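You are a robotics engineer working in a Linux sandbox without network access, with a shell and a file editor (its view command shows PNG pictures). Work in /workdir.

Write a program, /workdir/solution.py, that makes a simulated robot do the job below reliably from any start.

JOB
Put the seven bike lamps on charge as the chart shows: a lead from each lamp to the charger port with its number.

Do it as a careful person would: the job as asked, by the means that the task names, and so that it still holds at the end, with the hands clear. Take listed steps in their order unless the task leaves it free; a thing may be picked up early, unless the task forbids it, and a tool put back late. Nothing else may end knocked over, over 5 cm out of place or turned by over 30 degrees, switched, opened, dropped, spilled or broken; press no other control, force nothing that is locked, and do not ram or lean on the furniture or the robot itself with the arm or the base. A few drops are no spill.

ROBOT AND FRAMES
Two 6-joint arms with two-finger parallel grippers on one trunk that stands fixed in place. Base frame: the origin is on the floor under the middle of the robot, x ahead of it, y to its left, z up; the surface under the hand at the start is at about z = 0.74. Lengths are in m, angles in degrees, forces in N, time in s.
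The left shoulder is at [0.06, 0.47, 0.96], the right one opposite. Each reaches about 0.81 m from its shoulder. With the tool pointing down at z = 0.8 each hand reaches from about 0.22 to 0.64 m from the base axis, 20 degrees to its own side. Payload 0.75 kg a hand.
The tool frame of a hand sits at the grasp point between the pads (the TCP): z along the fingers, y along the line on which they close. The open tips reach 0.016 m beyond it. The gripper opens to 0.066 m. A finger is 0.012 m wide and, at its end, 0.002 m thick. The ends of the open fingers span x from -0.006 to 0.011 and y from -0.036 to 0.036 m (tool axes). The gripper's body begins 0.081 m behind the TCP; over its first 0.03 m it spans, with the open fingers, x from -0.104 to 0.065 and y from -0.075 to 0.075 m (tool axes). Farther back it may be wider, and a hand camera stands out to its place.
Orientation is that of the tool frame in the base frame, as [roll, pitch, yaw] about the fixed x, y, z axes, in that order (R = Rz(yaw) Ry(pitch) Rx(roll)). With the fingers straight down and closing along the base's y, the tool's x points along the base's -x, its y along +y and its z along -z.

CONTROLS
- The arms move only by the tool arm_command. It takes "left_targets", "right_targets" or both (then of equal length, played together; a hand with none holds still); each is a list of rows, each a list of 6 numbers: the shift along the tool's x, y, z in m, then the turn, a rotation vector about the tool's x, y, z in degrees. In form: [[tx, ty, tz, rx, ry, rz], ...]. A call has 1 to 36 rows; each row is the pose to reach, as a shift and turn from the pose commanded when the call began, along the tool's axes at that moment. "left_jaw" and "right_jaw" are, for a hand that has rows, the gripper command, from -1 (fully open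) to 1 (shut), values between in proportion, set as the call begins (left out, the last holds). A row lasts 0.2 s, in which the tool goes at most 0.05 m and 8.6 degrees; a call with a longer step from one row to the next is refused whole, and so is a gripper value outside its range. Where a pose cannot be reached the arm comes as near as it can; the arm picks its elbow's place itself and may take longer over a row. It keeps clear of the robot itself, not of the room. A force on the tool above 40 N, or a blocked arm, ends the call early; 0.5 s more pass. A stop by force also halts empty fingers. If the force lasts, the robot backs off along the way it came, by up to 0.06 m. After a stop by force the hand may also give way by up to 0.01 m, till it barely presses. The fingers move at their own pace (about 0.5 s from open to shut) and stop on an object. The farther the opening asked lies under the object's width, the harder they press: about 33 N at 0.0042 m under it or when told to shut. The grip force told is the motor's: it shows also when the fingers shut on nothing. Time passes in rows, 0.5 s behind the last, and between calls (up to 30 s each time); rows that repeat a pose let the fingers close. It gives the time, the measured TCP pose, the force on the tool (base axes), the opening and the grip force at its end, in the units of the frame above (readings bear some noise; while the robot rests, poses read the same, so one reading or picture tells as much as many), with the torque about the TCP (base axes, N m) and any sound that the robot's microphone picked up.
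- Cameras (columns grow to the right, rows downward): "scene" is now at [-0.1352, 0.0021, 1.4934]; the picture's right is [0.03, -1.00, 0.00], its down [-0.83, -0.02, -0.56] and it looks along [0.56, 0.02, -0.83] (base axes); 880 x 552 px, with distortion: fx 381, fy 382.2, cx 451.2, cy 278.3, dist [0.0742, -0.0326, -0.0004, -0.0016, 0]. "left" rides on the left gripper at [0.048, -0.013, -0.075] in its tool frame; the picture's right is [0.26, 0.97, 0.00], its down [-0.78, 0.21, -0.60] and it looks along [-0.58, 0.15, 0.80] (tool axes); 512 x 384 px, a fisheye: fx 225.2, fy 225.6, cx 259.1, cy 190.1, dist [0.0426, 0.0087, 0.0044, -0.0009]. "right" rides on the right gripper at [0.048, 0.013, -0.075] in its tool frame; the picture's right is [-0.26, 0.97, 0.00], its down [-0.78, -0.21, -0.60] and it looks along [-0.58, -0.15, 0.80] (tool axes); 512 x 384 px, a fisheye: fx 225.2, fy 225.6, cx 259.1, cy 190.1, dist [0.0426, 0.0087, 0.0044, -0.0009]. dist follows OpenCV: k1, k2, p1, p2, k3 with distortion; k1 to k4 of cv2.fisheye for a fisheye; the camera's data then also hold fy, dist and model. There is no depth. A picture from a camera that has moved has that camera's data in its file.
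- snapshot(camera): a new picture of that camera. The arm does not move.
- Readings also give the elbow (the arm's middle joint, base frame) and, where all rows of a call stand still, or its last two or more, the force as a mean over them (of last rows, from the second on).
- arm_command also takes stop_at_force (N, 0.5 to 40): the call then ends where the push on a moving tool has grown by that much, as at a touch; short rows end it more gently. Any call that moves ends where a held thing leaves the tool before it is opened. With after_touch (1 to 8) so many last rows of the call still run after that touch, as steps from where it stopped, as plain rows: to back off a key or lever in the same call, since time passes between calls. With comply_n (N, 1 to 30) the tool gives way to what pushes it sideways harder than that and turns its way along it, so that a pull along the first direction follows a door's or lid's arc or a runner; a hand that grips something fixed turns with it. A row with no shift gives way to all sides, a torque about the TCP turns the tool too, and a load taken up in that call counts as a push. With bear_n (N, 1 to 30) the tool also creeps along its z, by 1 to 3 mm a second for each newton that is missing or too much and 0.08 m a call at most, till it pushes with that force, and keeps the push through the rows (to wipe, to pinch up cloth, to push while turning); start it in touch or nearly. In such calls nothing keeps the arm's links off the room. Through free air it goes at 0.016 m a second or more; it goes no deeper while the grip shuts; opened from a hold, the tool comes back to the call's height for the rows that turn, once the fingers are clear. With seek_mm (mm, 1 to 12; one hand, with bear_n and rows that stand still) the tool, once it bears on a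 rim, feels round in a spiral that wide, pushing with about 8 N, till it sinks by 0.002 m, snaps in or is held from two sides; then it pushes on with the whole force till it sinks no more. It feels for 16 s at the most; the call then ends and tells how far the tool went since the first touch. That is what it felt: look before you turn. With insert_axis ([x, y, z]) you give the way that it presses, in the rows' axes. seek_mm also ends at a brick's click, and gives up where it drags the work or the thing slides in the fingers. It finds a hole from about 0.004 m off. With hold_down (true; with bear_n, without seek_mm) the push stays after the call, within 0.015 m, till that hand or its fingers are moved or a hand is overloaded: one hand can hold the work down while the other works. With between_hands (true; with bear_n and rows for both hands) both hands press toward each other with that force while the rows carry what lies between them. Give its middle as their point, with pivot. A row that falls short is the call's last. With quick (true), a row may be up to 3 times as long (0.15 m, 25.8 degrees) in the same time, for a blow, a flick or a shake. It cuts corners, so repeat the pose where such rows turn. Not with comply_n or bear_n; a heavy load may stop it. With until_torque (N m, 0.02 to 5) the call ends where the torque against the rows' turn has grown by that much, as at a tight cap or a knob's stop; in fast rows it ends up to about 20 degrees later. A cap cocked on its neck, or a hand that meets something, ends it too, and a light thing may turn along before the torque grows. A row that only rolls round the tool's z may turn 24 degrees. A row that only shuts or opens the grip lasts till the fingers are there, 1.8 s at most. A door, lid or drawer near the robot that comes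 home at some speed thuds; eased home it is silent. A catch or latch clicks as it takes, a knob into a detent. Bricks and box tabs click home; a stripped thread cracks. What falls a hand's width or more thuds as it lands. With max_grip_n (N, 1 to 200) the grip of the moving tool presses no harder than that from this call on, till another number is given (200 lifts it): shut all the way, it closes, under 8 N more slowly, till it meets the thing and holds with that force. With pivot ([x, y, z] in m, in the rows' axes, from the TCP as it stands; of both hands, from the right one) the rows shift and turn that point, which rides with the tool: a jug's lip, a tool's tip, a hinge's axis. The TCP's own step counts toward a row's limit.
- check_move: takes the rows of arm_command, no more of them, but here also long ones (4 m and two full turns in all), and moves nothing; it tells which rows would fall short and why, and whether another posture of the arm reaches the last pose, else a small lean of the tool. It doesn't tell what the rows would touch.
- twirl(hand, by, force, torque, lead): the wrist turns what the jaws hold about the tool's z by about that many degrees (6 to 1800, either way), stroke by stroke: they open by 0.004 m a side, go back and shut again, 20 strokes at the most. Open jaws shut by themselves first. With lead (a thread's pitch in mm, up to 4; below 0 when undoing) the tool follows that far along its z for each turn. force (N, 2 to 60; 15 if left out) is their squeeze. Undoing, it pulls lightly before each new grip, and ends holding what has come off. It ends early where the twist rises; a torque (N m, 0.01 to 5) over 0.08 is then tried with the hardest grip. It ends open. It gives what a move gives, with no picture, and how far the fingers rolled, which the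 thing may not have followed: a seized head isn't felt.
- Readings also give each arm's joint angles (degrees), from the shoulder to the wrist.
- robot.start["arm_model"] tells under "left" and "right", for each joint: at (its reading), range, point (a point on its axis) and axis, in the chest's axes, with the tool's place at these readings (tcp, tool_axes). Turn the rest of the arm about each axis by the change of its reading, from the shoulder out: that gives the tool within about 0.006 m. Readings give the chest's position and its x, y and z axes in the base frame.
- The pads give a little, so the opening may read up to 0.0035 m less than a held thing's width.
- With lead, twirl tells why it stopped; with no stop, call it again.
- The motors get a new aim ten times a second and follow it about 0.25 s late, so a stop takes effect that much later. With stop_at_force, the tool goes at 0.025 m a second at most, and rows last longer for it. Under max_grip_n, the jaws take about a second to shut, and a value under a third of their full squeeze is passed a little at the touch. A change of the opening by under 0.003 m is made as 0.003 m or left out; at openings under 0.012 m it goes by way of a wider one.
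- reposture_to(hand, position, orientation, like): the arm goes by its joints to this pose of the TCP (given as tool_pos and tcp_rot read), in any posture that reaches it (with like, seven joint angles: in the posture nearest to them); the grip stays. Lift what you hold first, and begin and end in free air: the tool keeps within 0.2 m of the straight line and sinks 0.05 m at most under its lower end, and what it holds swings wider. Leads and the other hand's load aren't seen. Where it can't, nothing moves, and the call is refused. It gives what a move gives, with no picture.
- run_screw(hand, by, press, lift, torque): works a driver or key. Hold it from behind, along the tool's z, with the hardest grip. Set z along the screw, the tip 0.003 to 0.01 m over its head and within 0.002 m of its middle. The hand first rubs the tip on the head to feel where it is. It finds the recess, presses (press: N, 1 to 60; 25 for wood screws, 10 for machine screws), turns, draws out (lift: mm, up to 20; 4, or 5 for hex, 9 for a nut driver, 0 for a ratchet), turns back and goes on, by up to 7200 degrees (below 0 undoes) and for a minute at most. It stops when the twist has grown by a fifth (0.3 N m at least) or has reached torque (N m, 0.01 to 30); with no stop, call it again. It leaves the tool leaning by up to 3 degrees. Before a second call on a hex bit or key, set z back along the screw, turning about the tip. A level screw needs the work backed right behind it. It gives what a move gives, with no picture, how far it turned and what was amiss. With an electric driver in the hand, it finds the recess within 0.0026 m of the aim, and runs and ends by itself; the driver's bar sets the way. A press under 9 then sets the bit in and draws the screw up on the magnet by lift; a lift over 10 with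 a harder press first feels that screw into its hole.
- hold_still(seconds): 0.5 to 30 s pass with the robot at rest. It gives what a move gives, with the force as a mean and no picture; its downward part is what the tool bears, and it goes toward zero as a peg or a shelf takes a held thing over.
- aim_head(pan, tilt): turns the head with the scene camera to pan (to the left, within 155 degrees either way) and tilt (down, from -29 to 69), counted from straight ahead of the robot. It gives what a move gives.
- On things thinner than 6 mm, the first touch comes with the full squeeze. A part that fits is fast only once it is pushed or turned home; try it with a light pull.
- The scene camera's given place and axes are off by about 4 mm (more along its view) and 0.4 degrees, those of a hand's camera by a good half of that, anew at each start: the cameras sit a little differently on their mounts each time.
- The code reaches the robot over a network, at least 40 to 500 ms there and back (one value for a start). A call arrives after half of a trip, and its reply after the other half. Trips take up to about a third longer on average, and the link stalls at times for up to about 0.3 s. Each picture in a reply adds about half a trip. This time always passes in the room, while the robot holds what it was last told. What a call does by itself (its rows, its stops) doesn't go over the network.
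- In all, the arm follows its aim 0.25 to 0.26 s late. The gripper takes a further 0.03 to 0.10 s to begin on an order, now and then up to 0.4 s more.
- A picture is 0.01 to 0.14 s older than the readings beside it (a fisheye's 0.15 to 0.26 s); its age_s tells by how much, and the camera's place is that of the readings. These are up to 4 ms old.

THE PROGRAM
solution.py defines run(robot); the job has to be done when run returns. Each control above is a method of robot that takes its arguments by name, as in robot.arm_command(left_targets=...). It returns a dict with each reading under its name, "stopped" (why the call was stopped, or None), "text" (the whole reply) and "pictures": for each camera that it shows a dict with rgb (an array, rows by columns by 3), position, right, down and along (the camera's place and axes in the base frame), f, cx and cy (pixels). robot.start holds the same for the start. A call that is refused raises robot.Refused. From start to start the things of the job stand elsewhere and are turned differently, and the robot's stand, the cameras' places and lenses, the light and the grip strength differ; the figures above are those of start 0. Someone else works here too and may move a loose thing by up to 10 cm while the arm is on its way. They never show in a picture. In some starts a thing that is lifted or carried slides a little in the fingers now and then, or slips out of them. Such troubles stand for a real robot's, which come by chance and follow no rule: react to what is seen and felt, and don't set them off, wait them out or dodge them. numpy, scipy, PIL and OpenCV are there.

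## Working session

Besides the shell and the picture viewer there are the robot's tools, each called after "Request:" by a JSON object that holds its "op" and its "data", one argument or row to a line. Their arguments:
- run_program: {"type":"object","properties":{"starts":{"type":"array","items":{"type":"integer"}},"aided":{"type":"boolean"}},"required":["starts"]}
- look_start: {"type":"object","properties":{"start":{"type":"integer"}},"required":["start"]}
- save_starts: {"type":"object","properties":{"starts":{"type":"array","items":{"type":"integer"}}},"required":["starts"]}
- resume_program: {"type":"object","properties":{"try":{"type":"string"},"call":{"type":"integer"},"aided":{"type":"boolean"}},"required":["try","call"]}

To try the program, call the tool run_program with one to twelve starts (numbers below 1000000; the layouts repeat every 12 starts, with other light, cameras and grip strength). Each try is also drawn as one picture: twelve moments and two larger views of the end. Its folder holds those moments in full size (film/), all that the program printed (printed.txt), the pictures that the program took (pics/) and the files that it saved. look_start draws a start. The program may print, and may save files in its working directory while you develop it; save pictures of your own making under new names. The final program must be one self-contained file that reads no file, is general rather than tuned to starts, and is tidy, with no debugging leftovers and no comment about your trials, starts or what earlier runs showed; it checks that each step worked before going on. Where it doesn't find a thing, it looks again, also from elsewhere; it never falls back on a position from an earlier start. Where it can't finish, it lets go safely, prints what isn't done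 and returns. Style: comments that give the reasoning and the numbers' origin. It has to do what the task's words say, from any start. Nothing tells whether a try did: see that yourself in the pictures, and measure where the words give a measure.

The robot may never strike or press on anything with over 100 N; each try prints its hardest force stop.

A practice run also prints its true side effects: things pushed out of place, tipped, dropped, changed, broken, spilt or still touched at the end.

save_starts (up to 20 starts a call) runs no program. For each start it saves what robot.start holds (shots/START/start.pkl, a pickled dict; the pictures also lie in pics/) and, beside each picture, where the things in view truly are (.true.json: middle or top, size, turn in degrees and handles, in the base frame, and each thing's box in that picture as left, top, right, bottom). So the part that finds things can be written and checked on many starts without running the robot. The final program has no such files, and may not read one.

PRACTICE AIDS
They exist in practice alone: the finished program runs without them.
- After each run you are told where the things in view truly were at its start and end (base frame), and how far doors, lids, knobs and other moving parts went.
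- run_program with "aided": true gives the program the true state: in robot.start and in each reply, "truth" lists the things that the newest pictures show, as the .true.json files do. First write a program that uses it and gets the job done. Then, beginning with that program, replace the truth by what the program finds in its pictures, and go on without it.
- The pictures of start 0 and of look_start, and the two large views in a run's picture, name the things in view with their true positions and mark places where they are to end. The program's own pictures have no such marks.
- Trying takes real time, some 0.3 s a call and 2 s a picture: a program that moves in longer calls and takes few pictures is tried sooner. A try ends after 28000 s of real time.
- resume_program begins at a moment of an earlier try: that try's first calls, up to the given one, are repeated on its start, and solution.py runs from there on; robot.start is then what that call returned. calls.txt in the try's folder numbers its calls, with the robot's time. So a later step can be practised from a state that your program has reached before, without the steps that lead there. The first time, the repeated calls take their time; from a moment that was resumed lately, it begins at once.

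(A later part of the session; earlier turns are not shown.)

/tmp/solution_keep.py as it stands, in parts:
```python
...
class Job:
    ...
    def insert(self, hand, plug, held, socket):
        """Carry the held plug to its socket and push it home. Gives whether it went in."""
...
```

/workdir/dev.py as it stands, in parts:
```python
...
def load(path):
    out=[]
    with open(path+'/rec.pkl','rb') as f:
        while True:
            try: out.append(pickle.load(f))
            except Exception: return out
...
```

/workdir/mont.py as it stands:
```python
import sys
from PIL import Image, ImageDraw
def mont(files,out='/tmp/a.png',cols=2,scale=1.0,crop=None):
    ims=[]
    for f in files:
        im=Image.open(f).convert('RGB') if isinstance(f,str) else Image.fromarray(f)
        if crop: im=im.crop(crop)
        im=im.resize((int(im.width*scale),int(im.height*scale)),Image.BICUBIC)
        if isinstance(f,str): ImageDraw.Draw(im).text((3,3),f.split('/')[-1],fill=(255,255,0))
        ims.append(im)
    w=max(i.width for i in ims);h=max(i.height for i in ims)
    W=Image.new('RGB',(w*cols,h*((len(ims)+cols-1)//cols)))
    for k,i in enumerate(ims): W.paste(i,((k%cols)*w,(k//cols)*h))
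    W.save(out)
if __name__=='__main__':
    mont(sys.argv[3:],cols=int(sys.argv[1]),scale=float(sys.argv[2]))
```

View /workdir/start0/pics/000_scene.png

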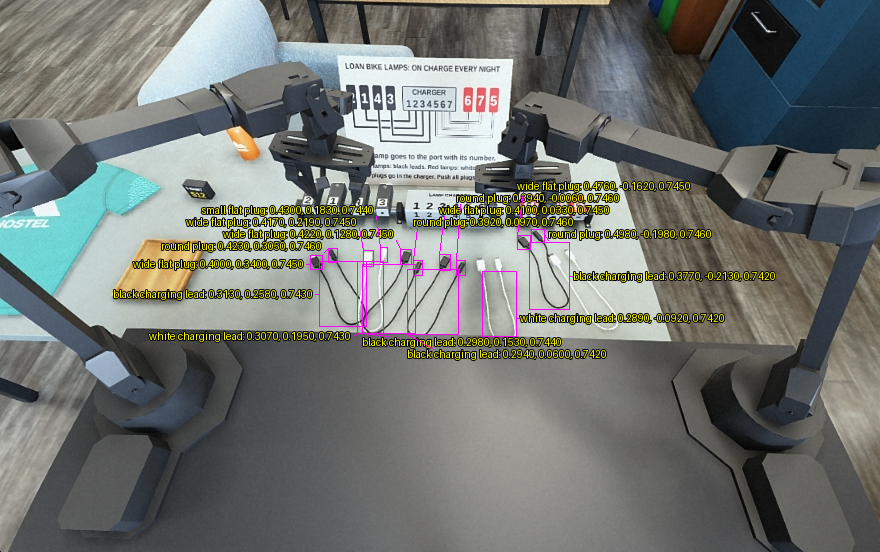

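```bash
cd /workdir && ls runs | tail -20 && for d in runs/013_*; do echo "#### $d"; awk '/== attempt seek/{p=1} /== attempt (tilt|raster|both)/{p=0} p' $d/log.txt | grep -v held | cut -c1-170 | head -24; done | head -150
```

```text
010_start28
010_start29
010_start30
010_start31
011_start24
011_start26
012_start24
012_start29
013_start10
013_start11
013_start12
013_start13
013_start14
013_start15
013_start16
013_start17
013_start18
013_start19
013_start8
013_start9
#### runs/013_start10
  17 == attempt seek round 10 t 27.5 real 113
  19   SEE standoff [24.4 -2.2  0.1] corr [ 0.  -5.4 19.3] [0, 1, 2, 3, 7, 15, 16]
  21    creep [ 6.2 -2.3  0.2] F [-4.6, 4.1, 0.6] lag [ 25  25 -32 -66  -3  45]  t 33.3
  22    creep [ 2.2 -2.3 -0.5] F [-3.9, 3.0, 0.6] lag [ 28  32 -32 -68 -11  57]  t 34.8
  23   SEE near [ 2.5 -1.9 -0.2] corr [ 0.  -2.3  1.9] [0, 1, 2, 3, 7, 14, 15, 16]
  24    seek [-7.2 -0.4  0.7] F [-13.4, 2.4, -4.5] lag [  12 -367  791  -10 -890 -327]  t 52.8
  25   SEE after [-6.3 -0.3  0.6] corr [ 0.   0.8 -5.2] [0, 1, 2, 7, 8, 9, 14, 15]
  26 RESULT seek round miss
 143 == attempt seek round 10 t 228.8 real 1414
 145   SEE standoff [24.2 -1.5  0.2] corr [ 0.  -4.6 27.9] [1, 2, 3, 7, 10, 15, 16]
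 147    creep [ 7.3 -2.  -0.3] F [-5.2, 3.9, -0.2] lag [ 14  86 -84  -4  40 -20]  t 234.0
 148    creep [ 1.7 -2.1 -0.1] F [-5.1, 3.4, 0.8] lag [ 20  82 -78 -21  40  -4]  t 235.7
 149   SEE near [ 2.  -1.5 -0.2] corr [ 0.  -1.8  2.1] [0, 1, 2, 3, 7, 8, 14, 15, 16]
 150    seek [-4.3 -0.7 -0.2] F [-15.2, 2.7, -6.0] lag [ -18 -272  645   31 -709 -164]  t 253.6
 151   SEE after [-4.4 -0.4 -0.8] corr [ 0.   0.4 -6.3] [0, 1, 2, 7, 8, 9, 14, 15]
 152 RESULT seek round miss
#### runs/013_start11
 145 == attempt seek black wide 2 t 223.2 real 1334
 147   SEE standoff [23.7 -5.1  0.6] corr [ 0.  -8.3 14.5] [6, 7, 8, 16, 20]
 149    creep [ 6.2 -2.9  0.7] F [-4.9, 6.1, 1.4] lag [  -6   95 -113  -20   56  -42]  t 229.0
 150    creep [ 2.4 -1.7  0.2] F [-4.8, 5.0, -0.2] lag [ -2  90 -97   2  50 -57]  t 230.5
 151   SEE near [ 2.4 -1.9 -0.1] corr [ 0.  -2.3  1.3] [4, 5, 6, 8, 9, 16, 20]
 152    seek [-6.8 -1.   0.4] F [-20.0, 1.4, -2.4] lag [ -214  -132   520   732  -365 -1286]  t 249.7
 153   SEE after [-5.6 -0.4  1.4] corr [ 0.   0.1 -2.5] [0, 4, 5, 6, 10, 20]
 154 STOP left stopped in row 4 (left hand): the force on the tool passed its limit at 40 N (the readings are from after the stop); the commanded pose is now the measured
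 154 RESULT seek black wide miss
#### runs/013_start12
  66 == attempt seek small flat 12 t 110.6 real 765
  68   SEE standoff [23.5  3.   0.6] corr [ 0.   6.9 22.6] [5, 6, 20]
  70    creep [6.  3.  0.2] F [-3.8, -2.1, 1.3] lag [-15  51 -54 -50  39  22]  t 116.3
  71    creep [1.4 2.3 0.1] F [-3.5, -2.0, 0.4] lag [-11  42 -37 -65  38  37]  t 117.8
  72   SEE near [ 0.8  2.2 -0. ] corr [0.  2.4 0.7] [6, 11, 20]
  73    seek [-5.7 -0.3 -0.7] F [-2.7, -2.0, 5.8] lag [0 0 0 0 0 0] SNAP t 135.8
  74   SEE after [-5.6 -0.8 -0.8] corr [ 0.  -1.7 -6.6] [5, 6, 11, 13, 20]
  74 RESULT seek small flat snap
  75    pull 3 [-5.  -1.  -1.3] F [16.7, 7.4, -6.8] lag [  73 -126  100   32   78   37]  t 138.0
  76    pull 8 [ 10.7 -10.5   1. ] F [3.0, 2.2, -2.5] lag [-12 -91  44  44   0  -7]  t 139.7
#### runs/013_start13
  67 == attempt seek round 8 t 104.2 real 722
  69   SEE standoff [23.7 -2.2 -0.6] corr [ 0.  -5.7 20.7] [10]
  71    creep [ 7.3 -2.5  0.9] F [-3.9, 1.5, 0.6] lag [ 10  59 -84  85  50 -58]  t 109.7
  72    creep [ 1.6 -2.7 -0.3] F [-3.4, 1.6, 0.6] lag [  6  67 -85  82  53 -69]  t 111.3
  73   SEE near [ 1.8 -2.8 -0.1] corr [ 0.  -3.1  1.6] [10]
  74    seek [-9.1  0.  -0. ] F [-1.8, 1.3, 4.4] lag [0 0 0 0 0 0] SNAP t 119.8
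  75   SEE after [-9.1 -0.  -0.4] corr [ 0.   1.5 -9.2] [7, 9, 10]
  75 RESULT seek round snap
  76    pull 3 [-6.7 -0.1 -0.9] F [15.8, -5.9, -5.8] lag [ -50 -112  131    3   41  -33]  t 122.0
  77    pull 8 [9.4 2.7 5.1] F [4.4, -1.5, -1.7] lag [-21 -94  29  12  -5  -5]  t 123.7
#### runs/013_start14
  67 == attempt seek white wide 4 t 103.6 real 721
  69   SEE standoff [23.9  3.8 -3.7] corr [ 0.   7.1 12.8] [0, 1, 12, 13, 14, 18]
  71    creep [ 6.1  2.  -0.6] F [-4.7, -6.6, 1.4] lag [  -2  106 -110  -39   47   10]  t 109.2
  72    creep [2.3 2.2 0.3] F [-4.9, -6.0, 1.0] lag [  -6  100 -110  -31   42    0]  t 110.7
  73   SEE near [2.6 2.  0.2] corr [0.  2.3 1.9] [0, 1, 2, 11, 12, 13, 14, 15, 18]
  74    seek [-7.1  0.2  0.7] F [-1.1, -1.6, 1.2] lag [0 0 0 0 0 0]  t 127.3
  75   SEE after [-7.  -0.2  0.4] corr [ 0.  -0.8 -4.7] [0, 1, 2, 6, 11, 12, 14, 15]
  76    press 6 [-7.1  0.2  0.6] F [-11.2, -2.0, 4.7] lag [-232   68  -89  -78  -72  -57]  t 129.4
  77    press 12 [-7.2  0.7  0.9] F [-23.2, -12.0, 4.3] lag [-430   54  -99 -173 -112  -36]  t 131.2
  78    press 12 [-7.2  1.   1. ] F [-22.4, -11.2, 4.1] lag [-432   90 -173 -162  -53  -47]  t 132.9
  79    press 18 [-7.5  1.4  1.3] F [-23.0, -5.9, 5.6] lag [-633   58 -152 -241 -109  -42]  t 134.6
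  80 STOP right stopped in row 5 (right hand): the arm was blocked; the commanded pose is now the measured one
  80    press 24 [-7.5  0.2  1.2] F [2.5, 5.3, 5.0] lag [0 0 0 0 0 0]  t 136.2
  81   SEE loaded [-6.9  0.   1. ] corr [ 0.  -1.  -4.4] [0, 1, 2, 6, 11, 12, 14, 15]
  82    unload [-7.   0.   1.1] F [1.9, 4.8, 6.7] lag [  -7   92 -106   -3   53  -17]  t 138.3
  83   SEE unloaded [-7.   0.1  1.1] corr [ 0.  -1.  -4.3] [0, 1, 2, 6, 11, 12, 14, 15]
  83 RESULT seek white wide inside
  84    pull 3 [-6.4  0.   0.7] F [19.2, 17.3, -6.2] lag [ 149  -39 -104   56  220   28]  t 140.5
  85    pull 8 [-4.6  0.3  0.7] F [17.8, 13.0, -5.8] lag [312 -71  -9 115 154  32]  t 142.2
  86    pull 14 [ 47.5 -31.3  11.2] F [5.2, 8.0, -2.6] lag [  15  -53 -139   45   94  -43]  t 144.0
#### runs/013_start15
  40 == attempt seek black wide 0 t 67.1 real 462
  42   SEE standoff [24.1 -2.9  0.7] corr [ 0.  -5.9 24.3] [0, 4, 5, 8, 14, 18]
  44    creep [ 5.7 -2.8  0.1] F [-4.1, 3.9, 1.0] lag [  5  33 -34  25 -15   2]  t 72.8
  45    creep [ 1.7 -1.3 -0.1] F [-4.9, 5.0, -0.1] lag [ 15  25 -20  13  -2  18]  t 74.3
  46   SEE near [ 1.5 -1.1  0.2] corr [ 0.  -1.3  1.7] [3, 4, 8, 14, 18]
  47    seek [-8.8 -0.2  0.6] F [-1.5, 3.0, -4.3] lag [0 0 0 0 0 0] SNAP t 87.3
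  48   SEE after [-8.7  0.  -0.5] corr [ 0.   1.2 -9. ] [2, 3, 4, 9, 17]
  48 RESULT seek black wide snap
  49    pull 3 [-8.3  0.1 -0.6] F [17.8, -11.3, -6.5] lag [-128 -162  163  -34   14  -67]  t 89.5
  50    pull 8 [-5.4 -0.  -0.5] F [16.2, -8.6, -4.6] lag [-251 -141  163  -78    8  -52]  t 91.2
  51    pull 14 [34.  24.7  9.7] F [5.0, -5.2, -2.0] lag [ -15 -156   79  -22  -53   17]  t 93.0
#### runs/013_start16
 132 == attempt seek white wide 5 t 192.9 real 1309
 134   SEE standoff [23.8  3.7  0.3] corr [ 0.   8.2 20.8] [0, 1, 13, 15, 19]
 136    creep [ 5.   1.7 -0.5] F [-5.0, -4.8, 0.5] lag [ -5  60 -28   5  28 -14]  t 198.3
 137    creep [ 3.2  2.1 -0.2] F [-5.2, -4.8, 0.8] lag [-17  72 -54  16  30 -34]  t 199.6
 138   SEE near [ 3.1  2.  -0.4] corr [0.  2.6 2.2] [1, 2, 3, 12, 13, 15, 16]
 139 STOP right stopped in row 3 (right hand): the force on the tool passed its limit at 40 N (the readings are from after the stop); the commanded pose is now the measur
 139    seek [-6.1  0.5 -0.3] F [-6.5, -6.4, -4.1] lag [0 0 0 0 0 0]  t 205.5
 140   SEE after [-6.2 -0.  -0.6] corr [ 0.  -1.4 -6.6] [1, 2, 3, 12, 13, 16]
 141    press 6 [-6.3  0.2 -0.2] F [-17.4, -11.2, 3.7] lag [-215   32  -18  -70 -125   -1]  t 207.5
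 142    press 12 [-6.4  0.5 -0.3] F [-27.8, -15.4, 8.9] lag [-400  -47  111 -158 -283   25]  t 209.2
 143 STOP right stopped in row 4 (right hand): the force on the tool passed its limit at 40 N (the readings are from after the stop); the commanded pose is now the measur
 143    press 12 [-5.7  0.3 -0.6] F [4.0, 3.1, 4.8] lag [0 0 0 0 0 0]  t 210.5
 144   SEE loaded [-5.2  0.4 -0.8] corr [ 0.  -0.9 -6.1] [1, 2, 3, 12, 13, 16]
 145    unload [-4.8  0.1 -0.6] F [-8.9, -7.7, 2.2] lag [-14  73 -63  12  24 -23]  t 212.3
 146   SEE unloaded [-4.9 -0.  -0.8] corr [ 0.  -1.3 -5.8] [1, 2, 3, 12, 13, 16]
 146 RESULT seek white wide inside
 147    pull 3 [-4.5  0.2 -1. ] F [16.4, 12.6, -2.8] lag [ 143 -107   95   61   88   40]  t 214.3
 148    pull 8 [ 28.2 -20.1   5.1] F [5.5, 6.6, -1.8] lag [-17 -77 -16  14  32  -7]  t 216.0
#### runs/013_start17
  67 == attempt seek small flat 11 t 103.6 real 715
  69   SEE standoff [24.1  3.4  0.5] corr [ 0.   7.8 22.5] [3, 4, 5, 6, 18, 19]
  71    creep [6.9 1.9 0.7] F [-4.7, -3.4, 0.3] lag [-24  30 -18 -48 -10   4]  t 108.6
  72    creep [ 2.   2.5 -0.2] F [-4.6, -4.0, 0.9] lag [-17  40 -26 -59  -4  18]  t 110.2
  73   SEE near [ 2.   2.  -0.4] corr [0.  2.4 1.4] [4, 5, 6, 18, 19, 20]
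  74    seek [-5.1 -0.5  0.7] F [-1.2, -0.9, 5.3] lag [0 0 0 0 0 0] SNAP t 118.5
  75   SEE after [-5.3 -0.6  0.4] corr [ 0.  -1.5 -4.9] [4, 5, 6, 13, 19, 20]
  75 RESULT seek small flat snap
  76    pull 3 [-3.5 -0.3  0. ] F [15.0, 7.4, -4.9] lag [  94 -107   76   11  101   76]  t 120.3
  77    pull 8 [ 16.5 -12.1   3.6] F [4.0, 3.8, -1.7] lag [ -1 -87  23   6  37   8]  t 121.9
 144 == attempt seek small flat 11 t 216.9 real 1432
 146   SEE standoff [24.1  2.2  0.4] corr [ 0.   6.4 23.1] [3, 4, 5, 6, 18, 19]
 148    creep [6.1 2.  0.5] F [-3.8, -3.8, -0.2] lag [-10  54 -50   2  19   1]  t 221.9
 149    creep [ 2.8  1.6 -0.1] F [-4.4, -3.2, 0.5] lag [-21  61 -56   4  18 -12]  t 223.3
 150   SEE near [ 3.4  1.7 -0.3] corr [0.  2.3 2.9] [4, 5, 6, 18, 19, 20]
 151    seek [-3.6 -0.3  0. ] F [-0.6, -0.5, 4.4] lag [0 0 0 0 0 0] SNAP t 229.9
 152   SEE after [-4.  -0.9 -0.2] corr [ 0.  -1.7 -4.3] [4, 5, 6, 13, 19, 20]
 152 RESULT seek small flat snap
 153    pull 3 [-2.3 -0.7 -0.4] F [16.1, 8.5, -4.1] lag [  99 -106   81   22   91   70]  t 231.8
 154    pull 8 [ 20.1 -12.2   5.9] F [5.7, 4.7, -2.0] lag [ -13 -106   12   27    7  -24]  t 233.3
#### runs/013_start18
  65 == attempt seek round 10 t 92.6 real 626
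  67   SEE standoff [24.1 -2.3 -0.4] corr [ 0.  -5.9 19.9] [0, 1, 2, 3, 15, 16]
  69    creep [ 5.9 -3.6  0. ] F [-4.3, 2.4, 1.5] lag [  7  26 -27  45  22 -25]  t 97.3
  70    creep [ 2.4 -2.6  0.2] F [-4.2, 1.4, -0.2] lag [ 13  26 -32  42  26 -16]  t 98.7
  71   SEE near [ 2.4 -2.9  0.5] corr [ 0.  -3.2  2.4] [0, 1, 2, 7, 14, 15, 16]
  72    seek [-10.6  -0.    0. ] F [-2.8, 1.3, 4.4] lag [0 0 0 0 0 0] SNAP t 102.7
  73   SEE after [-10.2   0.3  -0.9] corr [ 0.   1.9 -9.6] [0, 1, 2, 7, 8, 14, 15]
  73 RESULT seek round snap
  74    pull 3 [-1.7 -0.  -0.8] F [4.1, -3.3, -1.2] lag [-49 -83  26  -5  11 -30]  t 104.5
  75    pull 8 [18.8  9.8  3.9] F [5.6, -4.3, -2.6] lag [  7 -93   2 -19  13  26]  t 106.1
#### runs/013_start19
  63 == attempt seek black wide 2 t 93.0 real 667
  65   SEE standoff [23.9 -3.8  0. ] corr [ 0.  -7.2 17.4] [6, 7, 8, 9, 16, 20]
  67    creep [ 6.5 -1.6 -0.1] F [-4.1, 4.8, 1.7] lag [ 16  21  -2  12 -15   1]  t 98.8
  68    creep [ 2.4 -1.9 -0.1] F [-4.1, 5.1, 1.0] lag [ 19  24  -4  11 -17   5]  t 100.3
  69   SEE near [ 2.7 -1.7 -0.3] corr [ 0.  -2.1  1.7] [4, 5, 6, 8, 9, 19, 20]
  70    seek [-9.  -0.6  0.9] F [-2.2, 4.1, -3.4] lag [0 0 0 0 0 0] SNAP t 106.4
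  71   SEE after [-9.1 -0.2 -0.2] corr [ 0.   1.4 -7.2] [0, 4, 5, 6, 9, 10, 19]
  71 RESULT seek black wide snap
  72    pull 3 [-8.3 -0.5 -0. ] F [15.1, -12.6, -5.3] lag [-145 -189  187  -27  -20  -74]  t 108.4
  73    pull 8 [23.7 17.4  7.5] F [4.5, -6.9, -3.2] lag [   6 -136   11  -19  -15   -8]  t 110.2
#### runs/013_start8
  62 == attempt seek white wide 5 t 83.2 real 584
  64   SEE standoff [22.7  2.7 -0.3] corr [ 0.   5.5 18.1] [0, 1, 5, 12, 13, 15, 19]
  66    creep [ 6.5  2.1 -0.2] F [-6.6, -5.8, 0.0] lag [-18  33  -7 -17  -6   2]  t 88.1
  67    creep [ 1.9  1.8 -0.2] F [-5.3, -5.1, 1.3] lag [-20  15  33 -29 -34  10]  t 89.5
  68   SEE near [ 2.2  1.8 -0.6] corr [0.  2.  1.3] [1, 2, 12, 13, 15, 16, 19]
```

```bash
cd /workdir && for s in 8 9 10 11 14 16; do d=runs/013_start$s; echo "#### $d"; grep -E "attempt|press|seek \[|RESULT|STOP" $d/log.txt | sed -e 's/(the readings.*//; s/; the commanded.*//; s/stopped in row//' | cut -c1-125 | awk '/attempt/{a=$0;p=0;next} /press|seek \[/{if(!p){print a;p=1}; print; next} p{print}' | head -28; done
```

```text
#### runs/013_start8
  17 == attempt tilt white wide 5 t 24.8 real 145
  35    press 6 [-3.9 -0.8  0.6] F [-13.9, -6.9, 2.9] lag [-225   50  -78 -111  -28    9]  t 45.7
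  36    press 12 [-6.7 -0.9  0.4] F [-12.3, -2.4, 0.3] lag [-396    5  -36 -174  -71   24]  t 47.2
  37    press 12 [-8.7 -0.8  0.3] F [-18.5, -7.8, 3.9] lag [-406   11  -53 -151  -73  -19] SNAP t 48.8
  40 RESULT tilt white wide snap
  44 == attempt raster white wide 5 t 56.9 real 419
  55    press 6 [-4.  -0.6 -0.1] F [-14.3, -8.6, 3.9] lag [-219   13   -4 -111  -91    4]  t 75.3
  56    press 12 [-7.7 -0.7 -0.3] F [-16.7, -5.5, 0.9] lag [-388   -1  -21 -178  -84   35] SNAP t 76.9
  59 RESULT raster white wide snap
  62 == attempt seek white wide 5 t 83.2 real 584
  69    seek [-8.7  0.1 -0.2] F [-6.1, -6.5, -2.8] lag [0 0 0 0 0 0] SNAP t 96.5
  70 RESULT seek white wide snap
  73 == attempt tilt white wide 5 t 101.2 real 692
  91    press 6 [-3.8 -0.7  0.2] F [-13.3, -8.4, 2.9] lag [-218   56  -35  -88  -56   26]  t 121.4
  92    press 12 [-7.  -0.9  0.1] F [-14.9, -4.0, 1.4] lag [-393   38  -62 -124  -22   25]  t 122.9
  93    press 12 [-9.  -1.   0.2] F [-12.9, -0.3, 5.3] lag [-396   41  -63 -146  -49    4] SNAP t 124.5
  96 RESULT tilt white wide snap
  99 == attempt raster white wide 5 t 130.8 real 863
 110    press 6 [-4.2 -0.5  1. ] F [-14.0, -8.6, 3.4] lag [-222   45  -41  -56  -36    5]  t 149.5
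 111    press 12 [-7.5 -0.9  0.6] F [-14.6, -3.9, 0.5] lag [-401   28  -45 -123  -60   10]  t 151.1
 112    press 12 [-9.4 -1.1  0.7] F [-20.0, -7.4, 2.9] lag [-409   29  -52 -129  -80  -15] SNAP t 152.7
 115 RESULT raster white wide snap
 119 == attempt both white wide 5 t 160.8 real 1032
 131    press 6 [-4.5 -0.4 -0.2] F [-14.2, -8.5, 3.6] lag [-223   57  -60  -81  -48   -8]  t 180.2
 132    press 12 [-8.9 -0.6 -0.2] F [-17.3, -5.8, 2.8] lag [-390   -1   -2 -128  -70   22] SNAP t 181.9
 135 RESULT both white wide snap
 138 == attempt tilt white wide 5 t 188.3 real 1208
 156    press 6 [-4.9 -0.7  0.5] F [-18.4, -12.4, 6.1] lag [-219   73  -86  -94  -47    7]  t 209.1
#### runs/013_start9
  28 == attempt seek small flat 11 t 47.9 real 361
  35    seek [-5.2 -0.8  0.7] F [-1.7, -1.5, 1.0] lag [0 0 0 0 0 0] SNAP t 67.4
  36 RESULT seek small flat snap
 104 == attempt seek small flat 11 t 172.9 real 1174
 111    seek [-4.9 -0.5  0.6] F [-2.0, -1.2, 0.4] lag [0 0 0 0 0 0] SNAP t 198.6
 112 RESULT seek small flat snap
#### runs/013_start10
  17 == attempt seek round 10 t 27.5 real 113
  24    seek [-7.2 -0.4  0.7] F [-13.4, 2.4, -4.5] lag [  12 -367  791  -10 -890 -327]  t 52.8
  26 RESULT seek round miss
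  26 == attempt tilt round 10 t 55.1 real 382
  46    press 6 [-3.9  0.1 -1.1] F [-13.0, 5.3, 2.9] lag [ 147   68 -119   71   -8  -38]  t 80.6
  47    press 12 [-4.6  0.2 -0.9] F [-16.8, 3.1, 1.5] lag [ 282   44 -133   76  -30   15]  t 82.3
  48    press 12 [-4.8  0.2 -0.9] F [-17.1, 3.0, 2.1] lag [ 289   55 -160   28  -11   85]  t 84.0
  49    press 18 [-5.5 -0.2 -1. ] F [-21.5, 3.1, 0.3] lag [ 401   34 -151  142  -70  -51]  t 85.6
  50    press 24 [-6.  -0.2 -1.1] F [-27.9, 4.4, 2.8] lag [ 532   21 -182  174  -81  -32]  t 87.3
  51    press 28 [-8.5 -0.3 -1.2] F [-23.6, -0.6, -1.9] lag [ 599   -8 -156  237 -107  -53]  t 89.0
  54 RESULT tilt round inside
  69 == attempt both round 10 t 118.5 real 772
  81    press 6 [-3.2 -0.7  2.6] F [-17.5, 7.5, 8.8] lag [144  78 -94  87 -61 -20]  t 139.7
  82    press 12 [-3.3 -0.8  2.7] F [-22.4, 7.7, 8.3] lag [ 272   75 -147   97  -42   22]  t 141.3
  83    press 12 [-3.4 -0.8  2.7] F [-22.3, 6.0, 7.0] lag [ 281   70 -141   64  -55   49]  t 143.0
  84    press 18 [-3.7 -0.9  2.8] F [-28.4, 7.0, 6.8] lag [ 398   35 -105  197 -159  -52]  t 144.7
  85    press 24 [-4.  -0.9  3.2] F [-29.1, 5.7, 4.6] lag [ 526   32 -167  207 -133  -33]  t 146.4
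  86    press 28 [-4.5 -1.2  3.6] F [-31.7, 1.9, 4.7] lag [ 607   24 -190  226 -141   -2]  t 148.1
  89 RESULT both round inside
  91 == attempt tilt round 10 t 153.8 real 960
 111    press 6 [-3.3 -0.8  1.8] F [-13.9, 4.8, 3.1] lag [ 133   73 -117   86  -31  -57]  t 179.5
 112    press 12 [-3.4 -1.   1.9] F [-20.6, 5.2, 4.5] lag [ 277   39  -95   85 -136   -3]  t 181.2
 113    press 12 [-3.4 -1.   1.8] F [-19.3, 4.6, 3.8] lag [ 281   51 -121   71 -105   25]  t 182.9
 114    press 18 [-3.7 -1.   1.8] F [-26.1, 5.7, 3.8] lag [ 394   30 -128  167 -158  -45]  t 184.6
 115    press 24 [-3.8 -1.2  1.9] F [-29.6, 4.3, 3.2] lag [ 530   20 -164  182 -192  -24]  t 186.2
 116    press 28 [-4.4 -1.2  2.3] F [-32.4, 4.0, 3.2] lag [ 604    4 -177  245 -204  -22]  t 187.9
 119 RESULT tilt round inside
 121 == attempt raster round 10 t 193.5 real 1180
#### runs/013_start11
  17 == attempt tilt black wide 2 t 28.1 real 129
  36    press 6 [-4.1 -0.9  0.6] F [-17.5, 11.1, 6.8] lag [213  25 -66  93 -69  30]  t 53.2
  37    press 12 [-5.5 -1.   0.4] F [-19.7, 8.3, 4.2] lag [ 402  -28   -3  163 -147  -14]  t 55.0
  38    press 12 [-5.6 -1.1  0.5] F [-22.7, 10.9, 5.6] lag [ 413  -30   -1  162 -169   17]  t 56.8
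  39    press 18 [-5.9 -1.5  0.4] F [-23.5, 7.0, 3.5] lag [ 598  -10  -83  244 -140    4]  t 58.5
  40 STOP left  5 (left hand): the arm was blocked
  40    press 24 [-9.1 -1.1  0.5] F [0.7, 0.2, 1.4] lag [0 0 0 0 0 0] SNAP t 60.4
  43 RESULT tilt black wide snap
  47 == attempt raster black wide 2 t 69.7 real 456
  58    press 6 [-3.4 -0.4  0.1] F [-16.2, 10.0, 3.1] lag [215  56 -73  64 -80  23]  t 89.9
  59    press 12 [-4.6 -0.8 -0. ] F [-18.0, 6.6, 2.2] lag [ 395   65 -140  141  -45   10]  t 91.7
  60    press 12 [-4.9 -0.8  0. ] F [-19.7, 9.0, 3.0] lag [ 407   68 -149  133  -47   46]  t 93.4
  61    press 18 [-6.3 -1.1  0.1] F [-24.9, 8.0, 1.8] lag [ 593   26 -106  211 -120   17]  t 95.2
  62 STOP left  5 (left hand): the arm was blocked
  62    press 24 [-9.6 -0.5  0.4] F [0.2, 0.0, 1.5] lag [0 0 0 0 0 0] SNAP t 97.1
  65 RESULT raster black wide snap
  70 STOP left  3 (left hand): the arm was blocked
  71 STOP left  4 (left hand): the force on the tool passed its limit at 42 N 
  71 == attempt both black wide 2 t 109.0 real 677
  83    press 6 [-5.9 -1.   1.6] F [-20.2, 12.9, 6.9] lag [ 197  -23   37   65 -113   15]  t 130.2
  84    press 12 [-8.2 -1.4  1.4] F [-17.8, 7.7, 3.8] lag [383  14 -86 117 -18  30]  t 131.9
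  85    press 12 [-10.4  -1.6   1.4] F [-22.3, 11.0, 6.2] lag [ 382   19 -103  121    3    4] SNAP t 133.6
  88 RESULT both black wide snap
  93 STOP left  4 (left hand): the arm was blocked
  94 == attempt tilt black wide 2 t 146.3 real 884
 113    press 6 [-4.8 -0.6  1.5] F [-12.4, 6.5, 4.0] lag [223  39 -42  73 -55  22]  t 171.5
 114    press 12 [-6.  -0.9  1.5] F [-13.6, 0.1, 4.2] lag [409   7 -34 130 -68  56]  t 173.2
 115    press 12 [-5.9 -1.   1.5] F [-17.2, 6.4, 1.8] lag [ 419   38 -100  115  -26   58]  t 174.9
#### runs/013_start14
  17 == attempt tilt white wide 4 t 28.3 real 94
  36    press 6 [-3.4  0.   0.9] F [-16.8, -12.0, 5.6] lag [-236   -5   21 -105 -147  -12]  t 53.7
  37    press 12 [-4.1  0.4  0.9] F [-19.5, -10.0, 4.5] lag [-433    6  -48 -175 -111   -7]  t 55.5
  38    press 12 [-5.9  0.6  1. ] F [-14.8, -4.7, 1.3] lag [-432  -21   -2 -154 -127  -11]  t 57.2
  39    press 18 [-8.9  0.7  1.1] F [-25.9, -10.0, 3.3] lag [-620  -75   73 -263 -208   66] SNAP t 58.9
  42 RESULT tilt white wide snap
  46 == attempt raster white wide 4 t 68.6 real 483
  57    press 6 [-2.6  0.3 -0.4] F [-16.7, -12.4, 3.7] lag [-226   12  -23 -117 -111   18]  t 89.2
  58    press 12 [-4.1  0.5 -0.4] F [-18.8, -10.4, 3.0] lag [-427    5  -53 -167  -97  -10]  t 91.0
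  59    press 12 [-4.2  0.5 -0.3] F [-22.1, -12.9, 4.8] lag [-436   39 -124 -167  -58  -49]  t 92.7
  60    press 18 [-4.8  0.9  0.1] F [-26.1, -9.3, 6.8] lag [-638  -63   45 -252 -247  -26]  t 94.4
  61 STOP right  5 (right hand): the arm was blocked
  61    press 24 [-6.3  0.2  0.1] F [5.0, 6.4, 4.1] lag [0 0 0 0 0 0]  t 96.0
  64 RESULT raster white wide inside
  67 == attempt seek white wide 4 t 103.6 real 721
  74    seek [-7.1  0.2  0.7] F [-1.1, -1.6, 1.2] lag [0 0 0 0 0 0]  t 127.3
  76    press 6 [-7.1  0.2  0.6] F [-11.2, -2.0, 4.7] lag [-232   68  -89  -78  -72  -57]  t 129.4
  77    press 12 [-7.2  0.7  0.9] F [-23.2, -12.0, 4.3] lag [-430   54  -99 -173 -112  -36]  t 131.2
  78    press 12 [-7.2  1.   1. ] F [-22.4, -11.2, 4.1] lag [-432   90 -173 -162  -53  -47]  t 132.9
  79    press 18 [-7.5  1.4  1.3] F [-23.0, -5.9, 5.6] lag [-633   58 -152 -241 -109  -42]  t 134.6
  80 STOP right  5 (right hand): the arm was blocked
  80    press 24 [-7.5  0.2  1.2] F [2.5, 5.3, 5.0] lag [0 0 0 0 0 0]  t 136.2
  83 RESULT seek white wide inside
  87 == attempt tilt white wide 4 t 145.7 real 986
 105    press 6 [-2.8  0.1  1.8] F [-10.9, -3.5, 6.4] lag [-215  139 -195  -70   25  -39]  t 169.6
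 106    press 12 [-3.2  0.5  1.9] F [-18.1, -7.3, 4.4] lag [-417  140 -243 -133   31  -56]  t 171.3
 107    press 12 [-3.6  0.6  1.8] F [-20.3, -9.2, 4.5] lag [-422  137 -237 -124   29  -92]  t 173.0
 108    press 18 [-4.9  0.7  2.1] F [-27.3, -10.0, 6.2] lag [-619   86 -181 -202  -42  -44]  t 174.8
#### runs/013_start16
  17 == attempt tilt white wide 5 t 27.1 real 95
  35    press 6 [-4.1  0.3 -0.4] F [-15.3, -9.8, 5.2] lag [-224   34  -58  -96  -83    6]  t 49.7
  36    press 12 [-7.   0.8 -0.3] F [-14.3, -1.9, 1.3] lag [-390   -5  -35 -162  -91   22]  t 51.5
  37    press 12 [-8.5  0.6 -0.2] F [-18.4, -7.3, 4.1] lag [-405    3  -57 -154  -87   19] SNAP t 53.2
  40 RESULT tilt white wide snap
  44 == attempt raster white wide 5 t 62.0 real 425
  55    press 6 [-3.  -0.  -0.7] F [-13.3, -8.0, 2.5] lag [-219   14   -9  -91  -92    2]  t 81.5
  56    press 12 [-5.9  0.1 -0.9] F [-16.7, -6.1, 1.4] lag [-385  -13   11 -187 -130   56]  t 83.2
  57    press 12 [-8.7  0.3 -0.6] F [-16.0, -4.3, 0.8] lag [-396   19  -79 -135  -39   15] SNAP t 84.9
  60 RESULT raster white wide snap
  64 == attempt both white wide 5 t 93.7 real 659
  76    press 6 [-2.4  0.1 -0.1] F [-13.6, -7.5, 4.1] lag [-221   50  -90 -101  -34  -23]  t 114.1
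  77    press 12 [-3.6  0.1 -0.2] F [-16.0, -4.3, 6.3] lag [-409   -2  -32 -161 -114  -27]  t 115.7
  78    press 12 [-3.8  0.1 -0.1] F [-21.9, -9.5, 4.3] lag [-414  -19    9 -177 -179   19]  t 117.4
  79    press 18 [-4.4  0.6 -0.2] F [-26.6, -10.4, 5.5] lag [-599  -17  -43 -238 -178   -4]  t 119.1
  80 STOP right  5 (right hand): the arm was blocked
  80    press 24 [-4.1 -0.1 -0.3] F [1.3, 3.8, 5.6] lag [0 0 0 0 0 0]  t 120.8
  83 RESULT both white wide inside
  86 == attempt tilt white wide 5 t 127.7 real 874
 104    press 6 [-3.4  0.1 -0.5] F [-13.0, -5.5, 5.2] lag [-203   62  -67  -95  -84    5]  t 150.7
 105    press 12 [-4.1  0.3 -0.5] F [-19.9, -8.3, 2.7] lag [-388   74 -141 -159  -51   13]  t 152.3
 106    press 12 [-6.7  0.5 -0.5] F [-14.4, -3.6, 0.7] lag [-382   51 -105 -133  -47    0]  t 154.1
 107    press 18 [-8.   0.6 -0.5] F [-20.9, -3.7, 1.8] lag [-570   59 -158 -233  -76   72] SNAP t 155.8
 110 RESULT tilt white wide snap
 113 == attempt raster white wide 5 t 163.1 real 1098
 124    press 6 [-2.3 -0.1 -1.3] F [-12.0, -6.2, 1.9] lag [-200   82 -109 -113   -1   30]  t 182.6
 125    press 12 [-5.1  0.2 -1.4] F [-11.6, -1.6, 0.6] lag [-380   62 -113 -157  -32   23]  t 184.3
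 126    press 12 [-7.2  0.1 -1.4] F [-15.8, -4.5, 0.5] lag [-387   39  -65 -162  -84   -7] SNAP t 185.9
```

```bash
cd /workdir && cat > /tmp/s1.py <<'E'
import sys,glob; sys.path.insert(0,'/workdir')
import dev, numpy as np
for d in sorted(glob.glob('runs/013_*')):
    for e in dev.load(d):
        if e[0]=='arm_command' and 'seek_mm' in e[1] and not isinstance(e[2],str):
            r=e[2]; extra={k:v for k,v in r.items() if not k.startswith(('left_','right_','chest','head','text','pictures','time'))}
            print(d[-7:],'real %.0f'%e[3],extra)
E
python /tmp/s1.py | cut -c1-420
```

```text
start10 real 155 {'stopped': None, "left joints allow a turn about the tool's z of": [210.0, -130.0], 'the left tool went since the first touch': [0.0045, -0.0002, 0.0006]}
start10 real 104 {'stopped': None, "left joints allow a turn about the tool's z of": [200.0, -140.0], 'the left tool went since the first touch': [0.0027, -0.0003, 0.0009]}
start11 real 123 {'stopped': None, "left joints allow a turn about the tool's z of": [230.0, -110.0], 'the left tool went since the first touch': [0.0042, 0.0016, 0.0017], 'stops so far': '8, the hardest at 42 N'}
start12 real 104 {'stopped': 'stopped in row 3 (right hand): it sank and bears again, or is held from two sides; the commanded pose is now the measured one', "right joints allow a turn about the tool's z of": [140.0, -200.0], 'the right tool went since the first touch': [0.0071, 0.0015, 0.0028], 'heard': 'snap', 'stopped in row 3 (right hand)': 'it sank and bears again, or is held from two sides; the commanded pose i
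start13 real 50 {'stopped': 'stopped in row 3 (left hand): it sank and bears again, or is held from two sides; the commanded pose is now the measured one', "left joints allow a turn about the tool's z of": [200.0, -140.0], 'the left tool went since the first touch': [0.0043, -0.0001, 0.0002], 'heard': 'snap', 'stopped in row 3 (left hand)': 'it sank and bears again, or is held from two sides; the commanded pose is no
start14 real 101 {'stopped': 'stopped in row 3 (right hand): it sank and bears again, or is held from two sides; the commanded pose is now the measured one', "right joints allow a turn about the tool's z of": [120.0, -220.0], 'the right tool went since the first touch': [0.0065, -0.0013, 0.0002], 'stops so far': 1, 'stopped in row 3 (right hand)': 'it sank and bears again, or is held from two sides; the commanded pos
start15 real 95 {'stopped': 'stopped in row 3 (left hand): it sank and bears again, or is held from two sides; the commanded pose is now the measured one', "left joints allow a turn about the tool's z of": [220.0, -130.0], 'the left tool went since the first touch': [0.0074, 0.0003, -0.0002], 'heard': 'snap', 'stopped in row 3 (left hand)': 'it sank and bears again, or is held from two sides; the commanded pose is no
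start16 real 50 {'stopped': 'stopped in row 3 (right hand): the force on the tool passed its limit at 40 N (the readings are from after the stop); the commanded pose is now the measured one', "right joints allow a turn about the tool's z of": [120.0, -220.0], 'the right tool went since the first touch': [0.0055, -0.0001, 0.001], 'stops so far': '2, the hardest at 40 N', 'stopped in row 3 (right hand)': 'the force on 
start17 real 46 {'stopped': 'stopped in row 3 (right hand): it sank and bears again, or is held from two sides; the commanded pose is now the measured one', "right joints allow a turn about the tool's z of": [140.0, -210.0], 'the right tool went since the first touch': [0.0051, 0.0004, 0.0003], 'heard': 'snap', 'stopped in row 3 (right hand)': 'it sank and bears again, or is held from two sides; the commanded pose is
start17 real 38 {'stopped': 'stopped in row 3 (right hand): it sank and bears again, or is held from two sides; the commanded pose is now the measured one', "right joints allow a turn about the tool's z of": [140.0, -210.0], 'the right tool went since the first touch': [0.0038, 0.0005, 0.0005], 'heard': 'snap', 'stopped in row 3 (right hand)': 'it sank and bears again, or is held from two sides; the commanded pose is
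start18 real 23 {'stopped': 'stopped in row 3 (left hand): it sank and bears again, or is held from two sides; the commanded pose is now the measured one', "left joints allow a turn about the tool's z of": [210.0, -130.0], 'the left tool went since the first touch': [0.0054, -0.0002, 0.0001], 'heard': 'snap', 'stopped in row 3 (left hand)': 'it sank and bears again, or is held from two sides; the commanded pose is no
start19 real 37 {'stopped': 'stopped in row 3 (left hand): it sank and bears again, or is held from two sides; the commanded pose is now the measured one', "left joints allow a turn about the tool's z of": [230.0, -120.0], 'the left tool went since the first touch': [0.0062, -0.0004, 0.0], 'heard': 'snap', 'stopped in row 3 (left hand)': 'it sank and bears again, or is held from two sides; the commanded pose is now t
_start8 real 35 {'stopped': 'stopped in row 3 (right hand): it sank and bears again, or is held from two sides; the commanded pose is now the measured one', "right joints allow a turn about the tool's z of": [120.0, -220.0], 'the right tool went since the first touch': [0.0071, 0.0, 0.0004], 'heard': 'snap', 'stopped in row 3 (right hand)': 'it sank and bears again, or is held from two sides; the commanded pose is no
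_start9 real 70 {'stopped': 'stopped in row 3 (right hand): it sank and bears again, or is held from two sides; the commanded pose is now the measured one', "right joints allow a turn about the tool's z of": [130.0, -210.0], 'the right tool went since the first touch': [0.0053, 0.0006, 0.0007], 'heard': 'snap', 'stopped in row 3 (right hand)': 'it sank and bears again, or is held from two sides; the commanded pose is
_start9 real 111 {'stopped': 'stopped in row 3 (right hand): it sank and bears again, or is held from two sides; the commanded pose is now the measured one', "right joints allow a turn about the tool's z of": [140.0, -200.0], 'the right tool went since the first touch': [0.0072, 0.0009, 0.0031], 'heard': 'snap', 'stopped in row 3 (right hand)': 'it sank and bears again, or is held from two sides; the commanded pose i
```

```bash
cd /workdir && ls runs/012_start24 runs/012_start24/film; ls runs/012_start24/pics | grep scene | head -30; ls runs/*.png runs/012_start24/*.png 2>/dev/null | head
```

```text
runs/012_start24:
calls.txt
film
film.png
log.txt
pics
printed.txt
rec.pkl
solution.py

runs/012_start24/film:
00_0s.png
01_49s.png
02_97s.png
03_195s.png
04_332s.png
05_509s.png
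06_741s.png
07_943s.png
08_1169s.png
09_1532s.png
10_1898s.png
11_2155s.png
000_scene.json
000_scene.png
003_scene.json
003_scene.png
1046_scene.json
1046_scene.png
runs/012_start24/film.png
```

View /workdir/runs/012_start24/film.png

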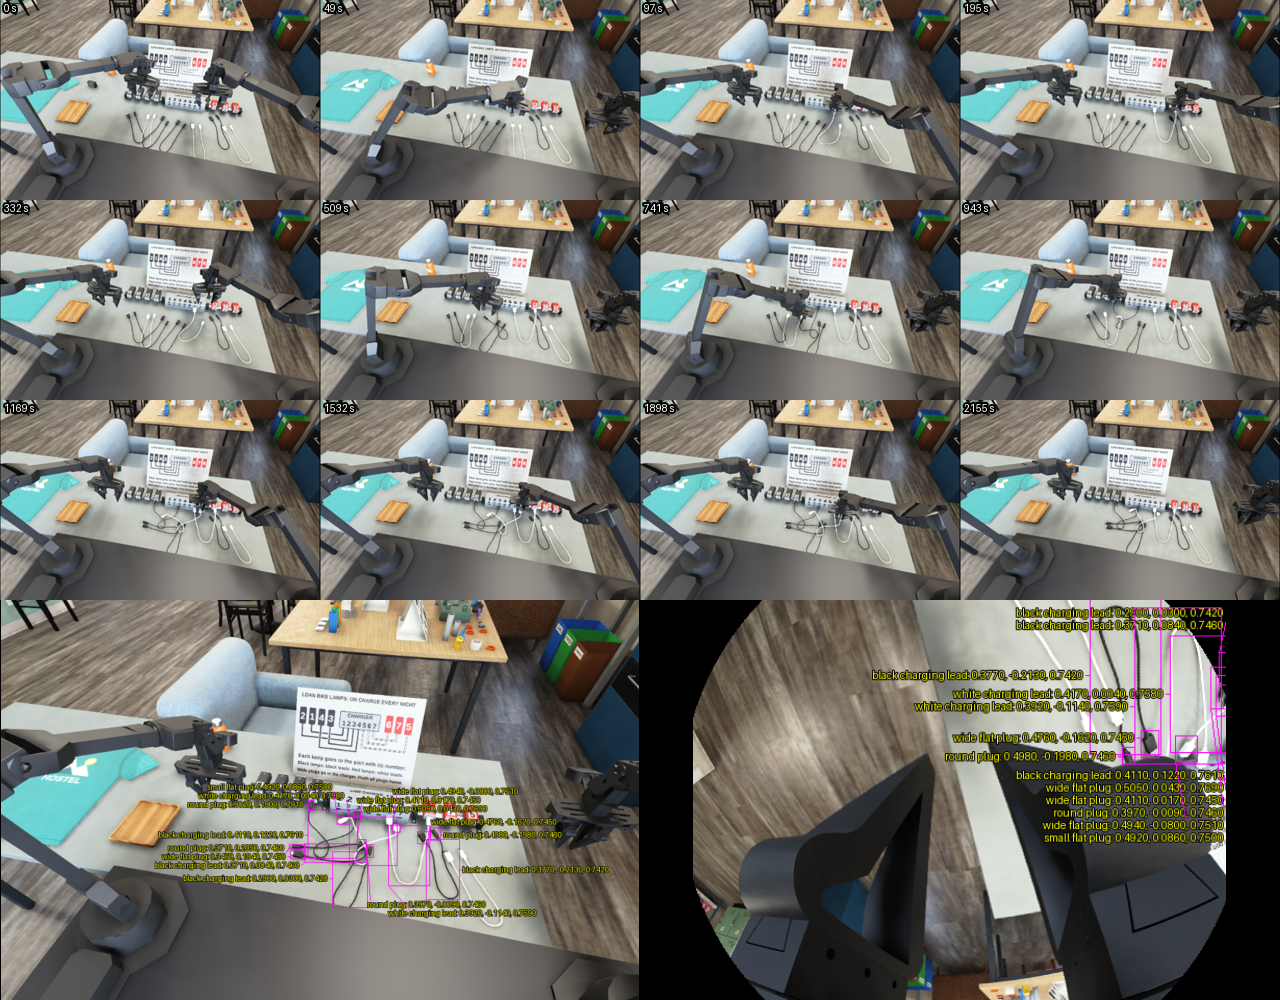

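```bash
cd /workdir && python mont.py 2 2.0 runs/012_start24/pics/003_scene.png runs/012_start24/pics/1046_scene.png >/dev/null; python - <<'E'
import sys; sys.path.insert(0,'/workdir')
from mont import mont
import glob
f=['runs/012_start24/pics/003_scene.png','runs/012_start24/pics/1046_scene.png']+sorted(glob.glob('runs/012_start29/pics/*scene.png'))[1:]
mont(f,cols=2,scale=2.0,crop=(270,150,650,350))
E
```

```text
(no output)
```

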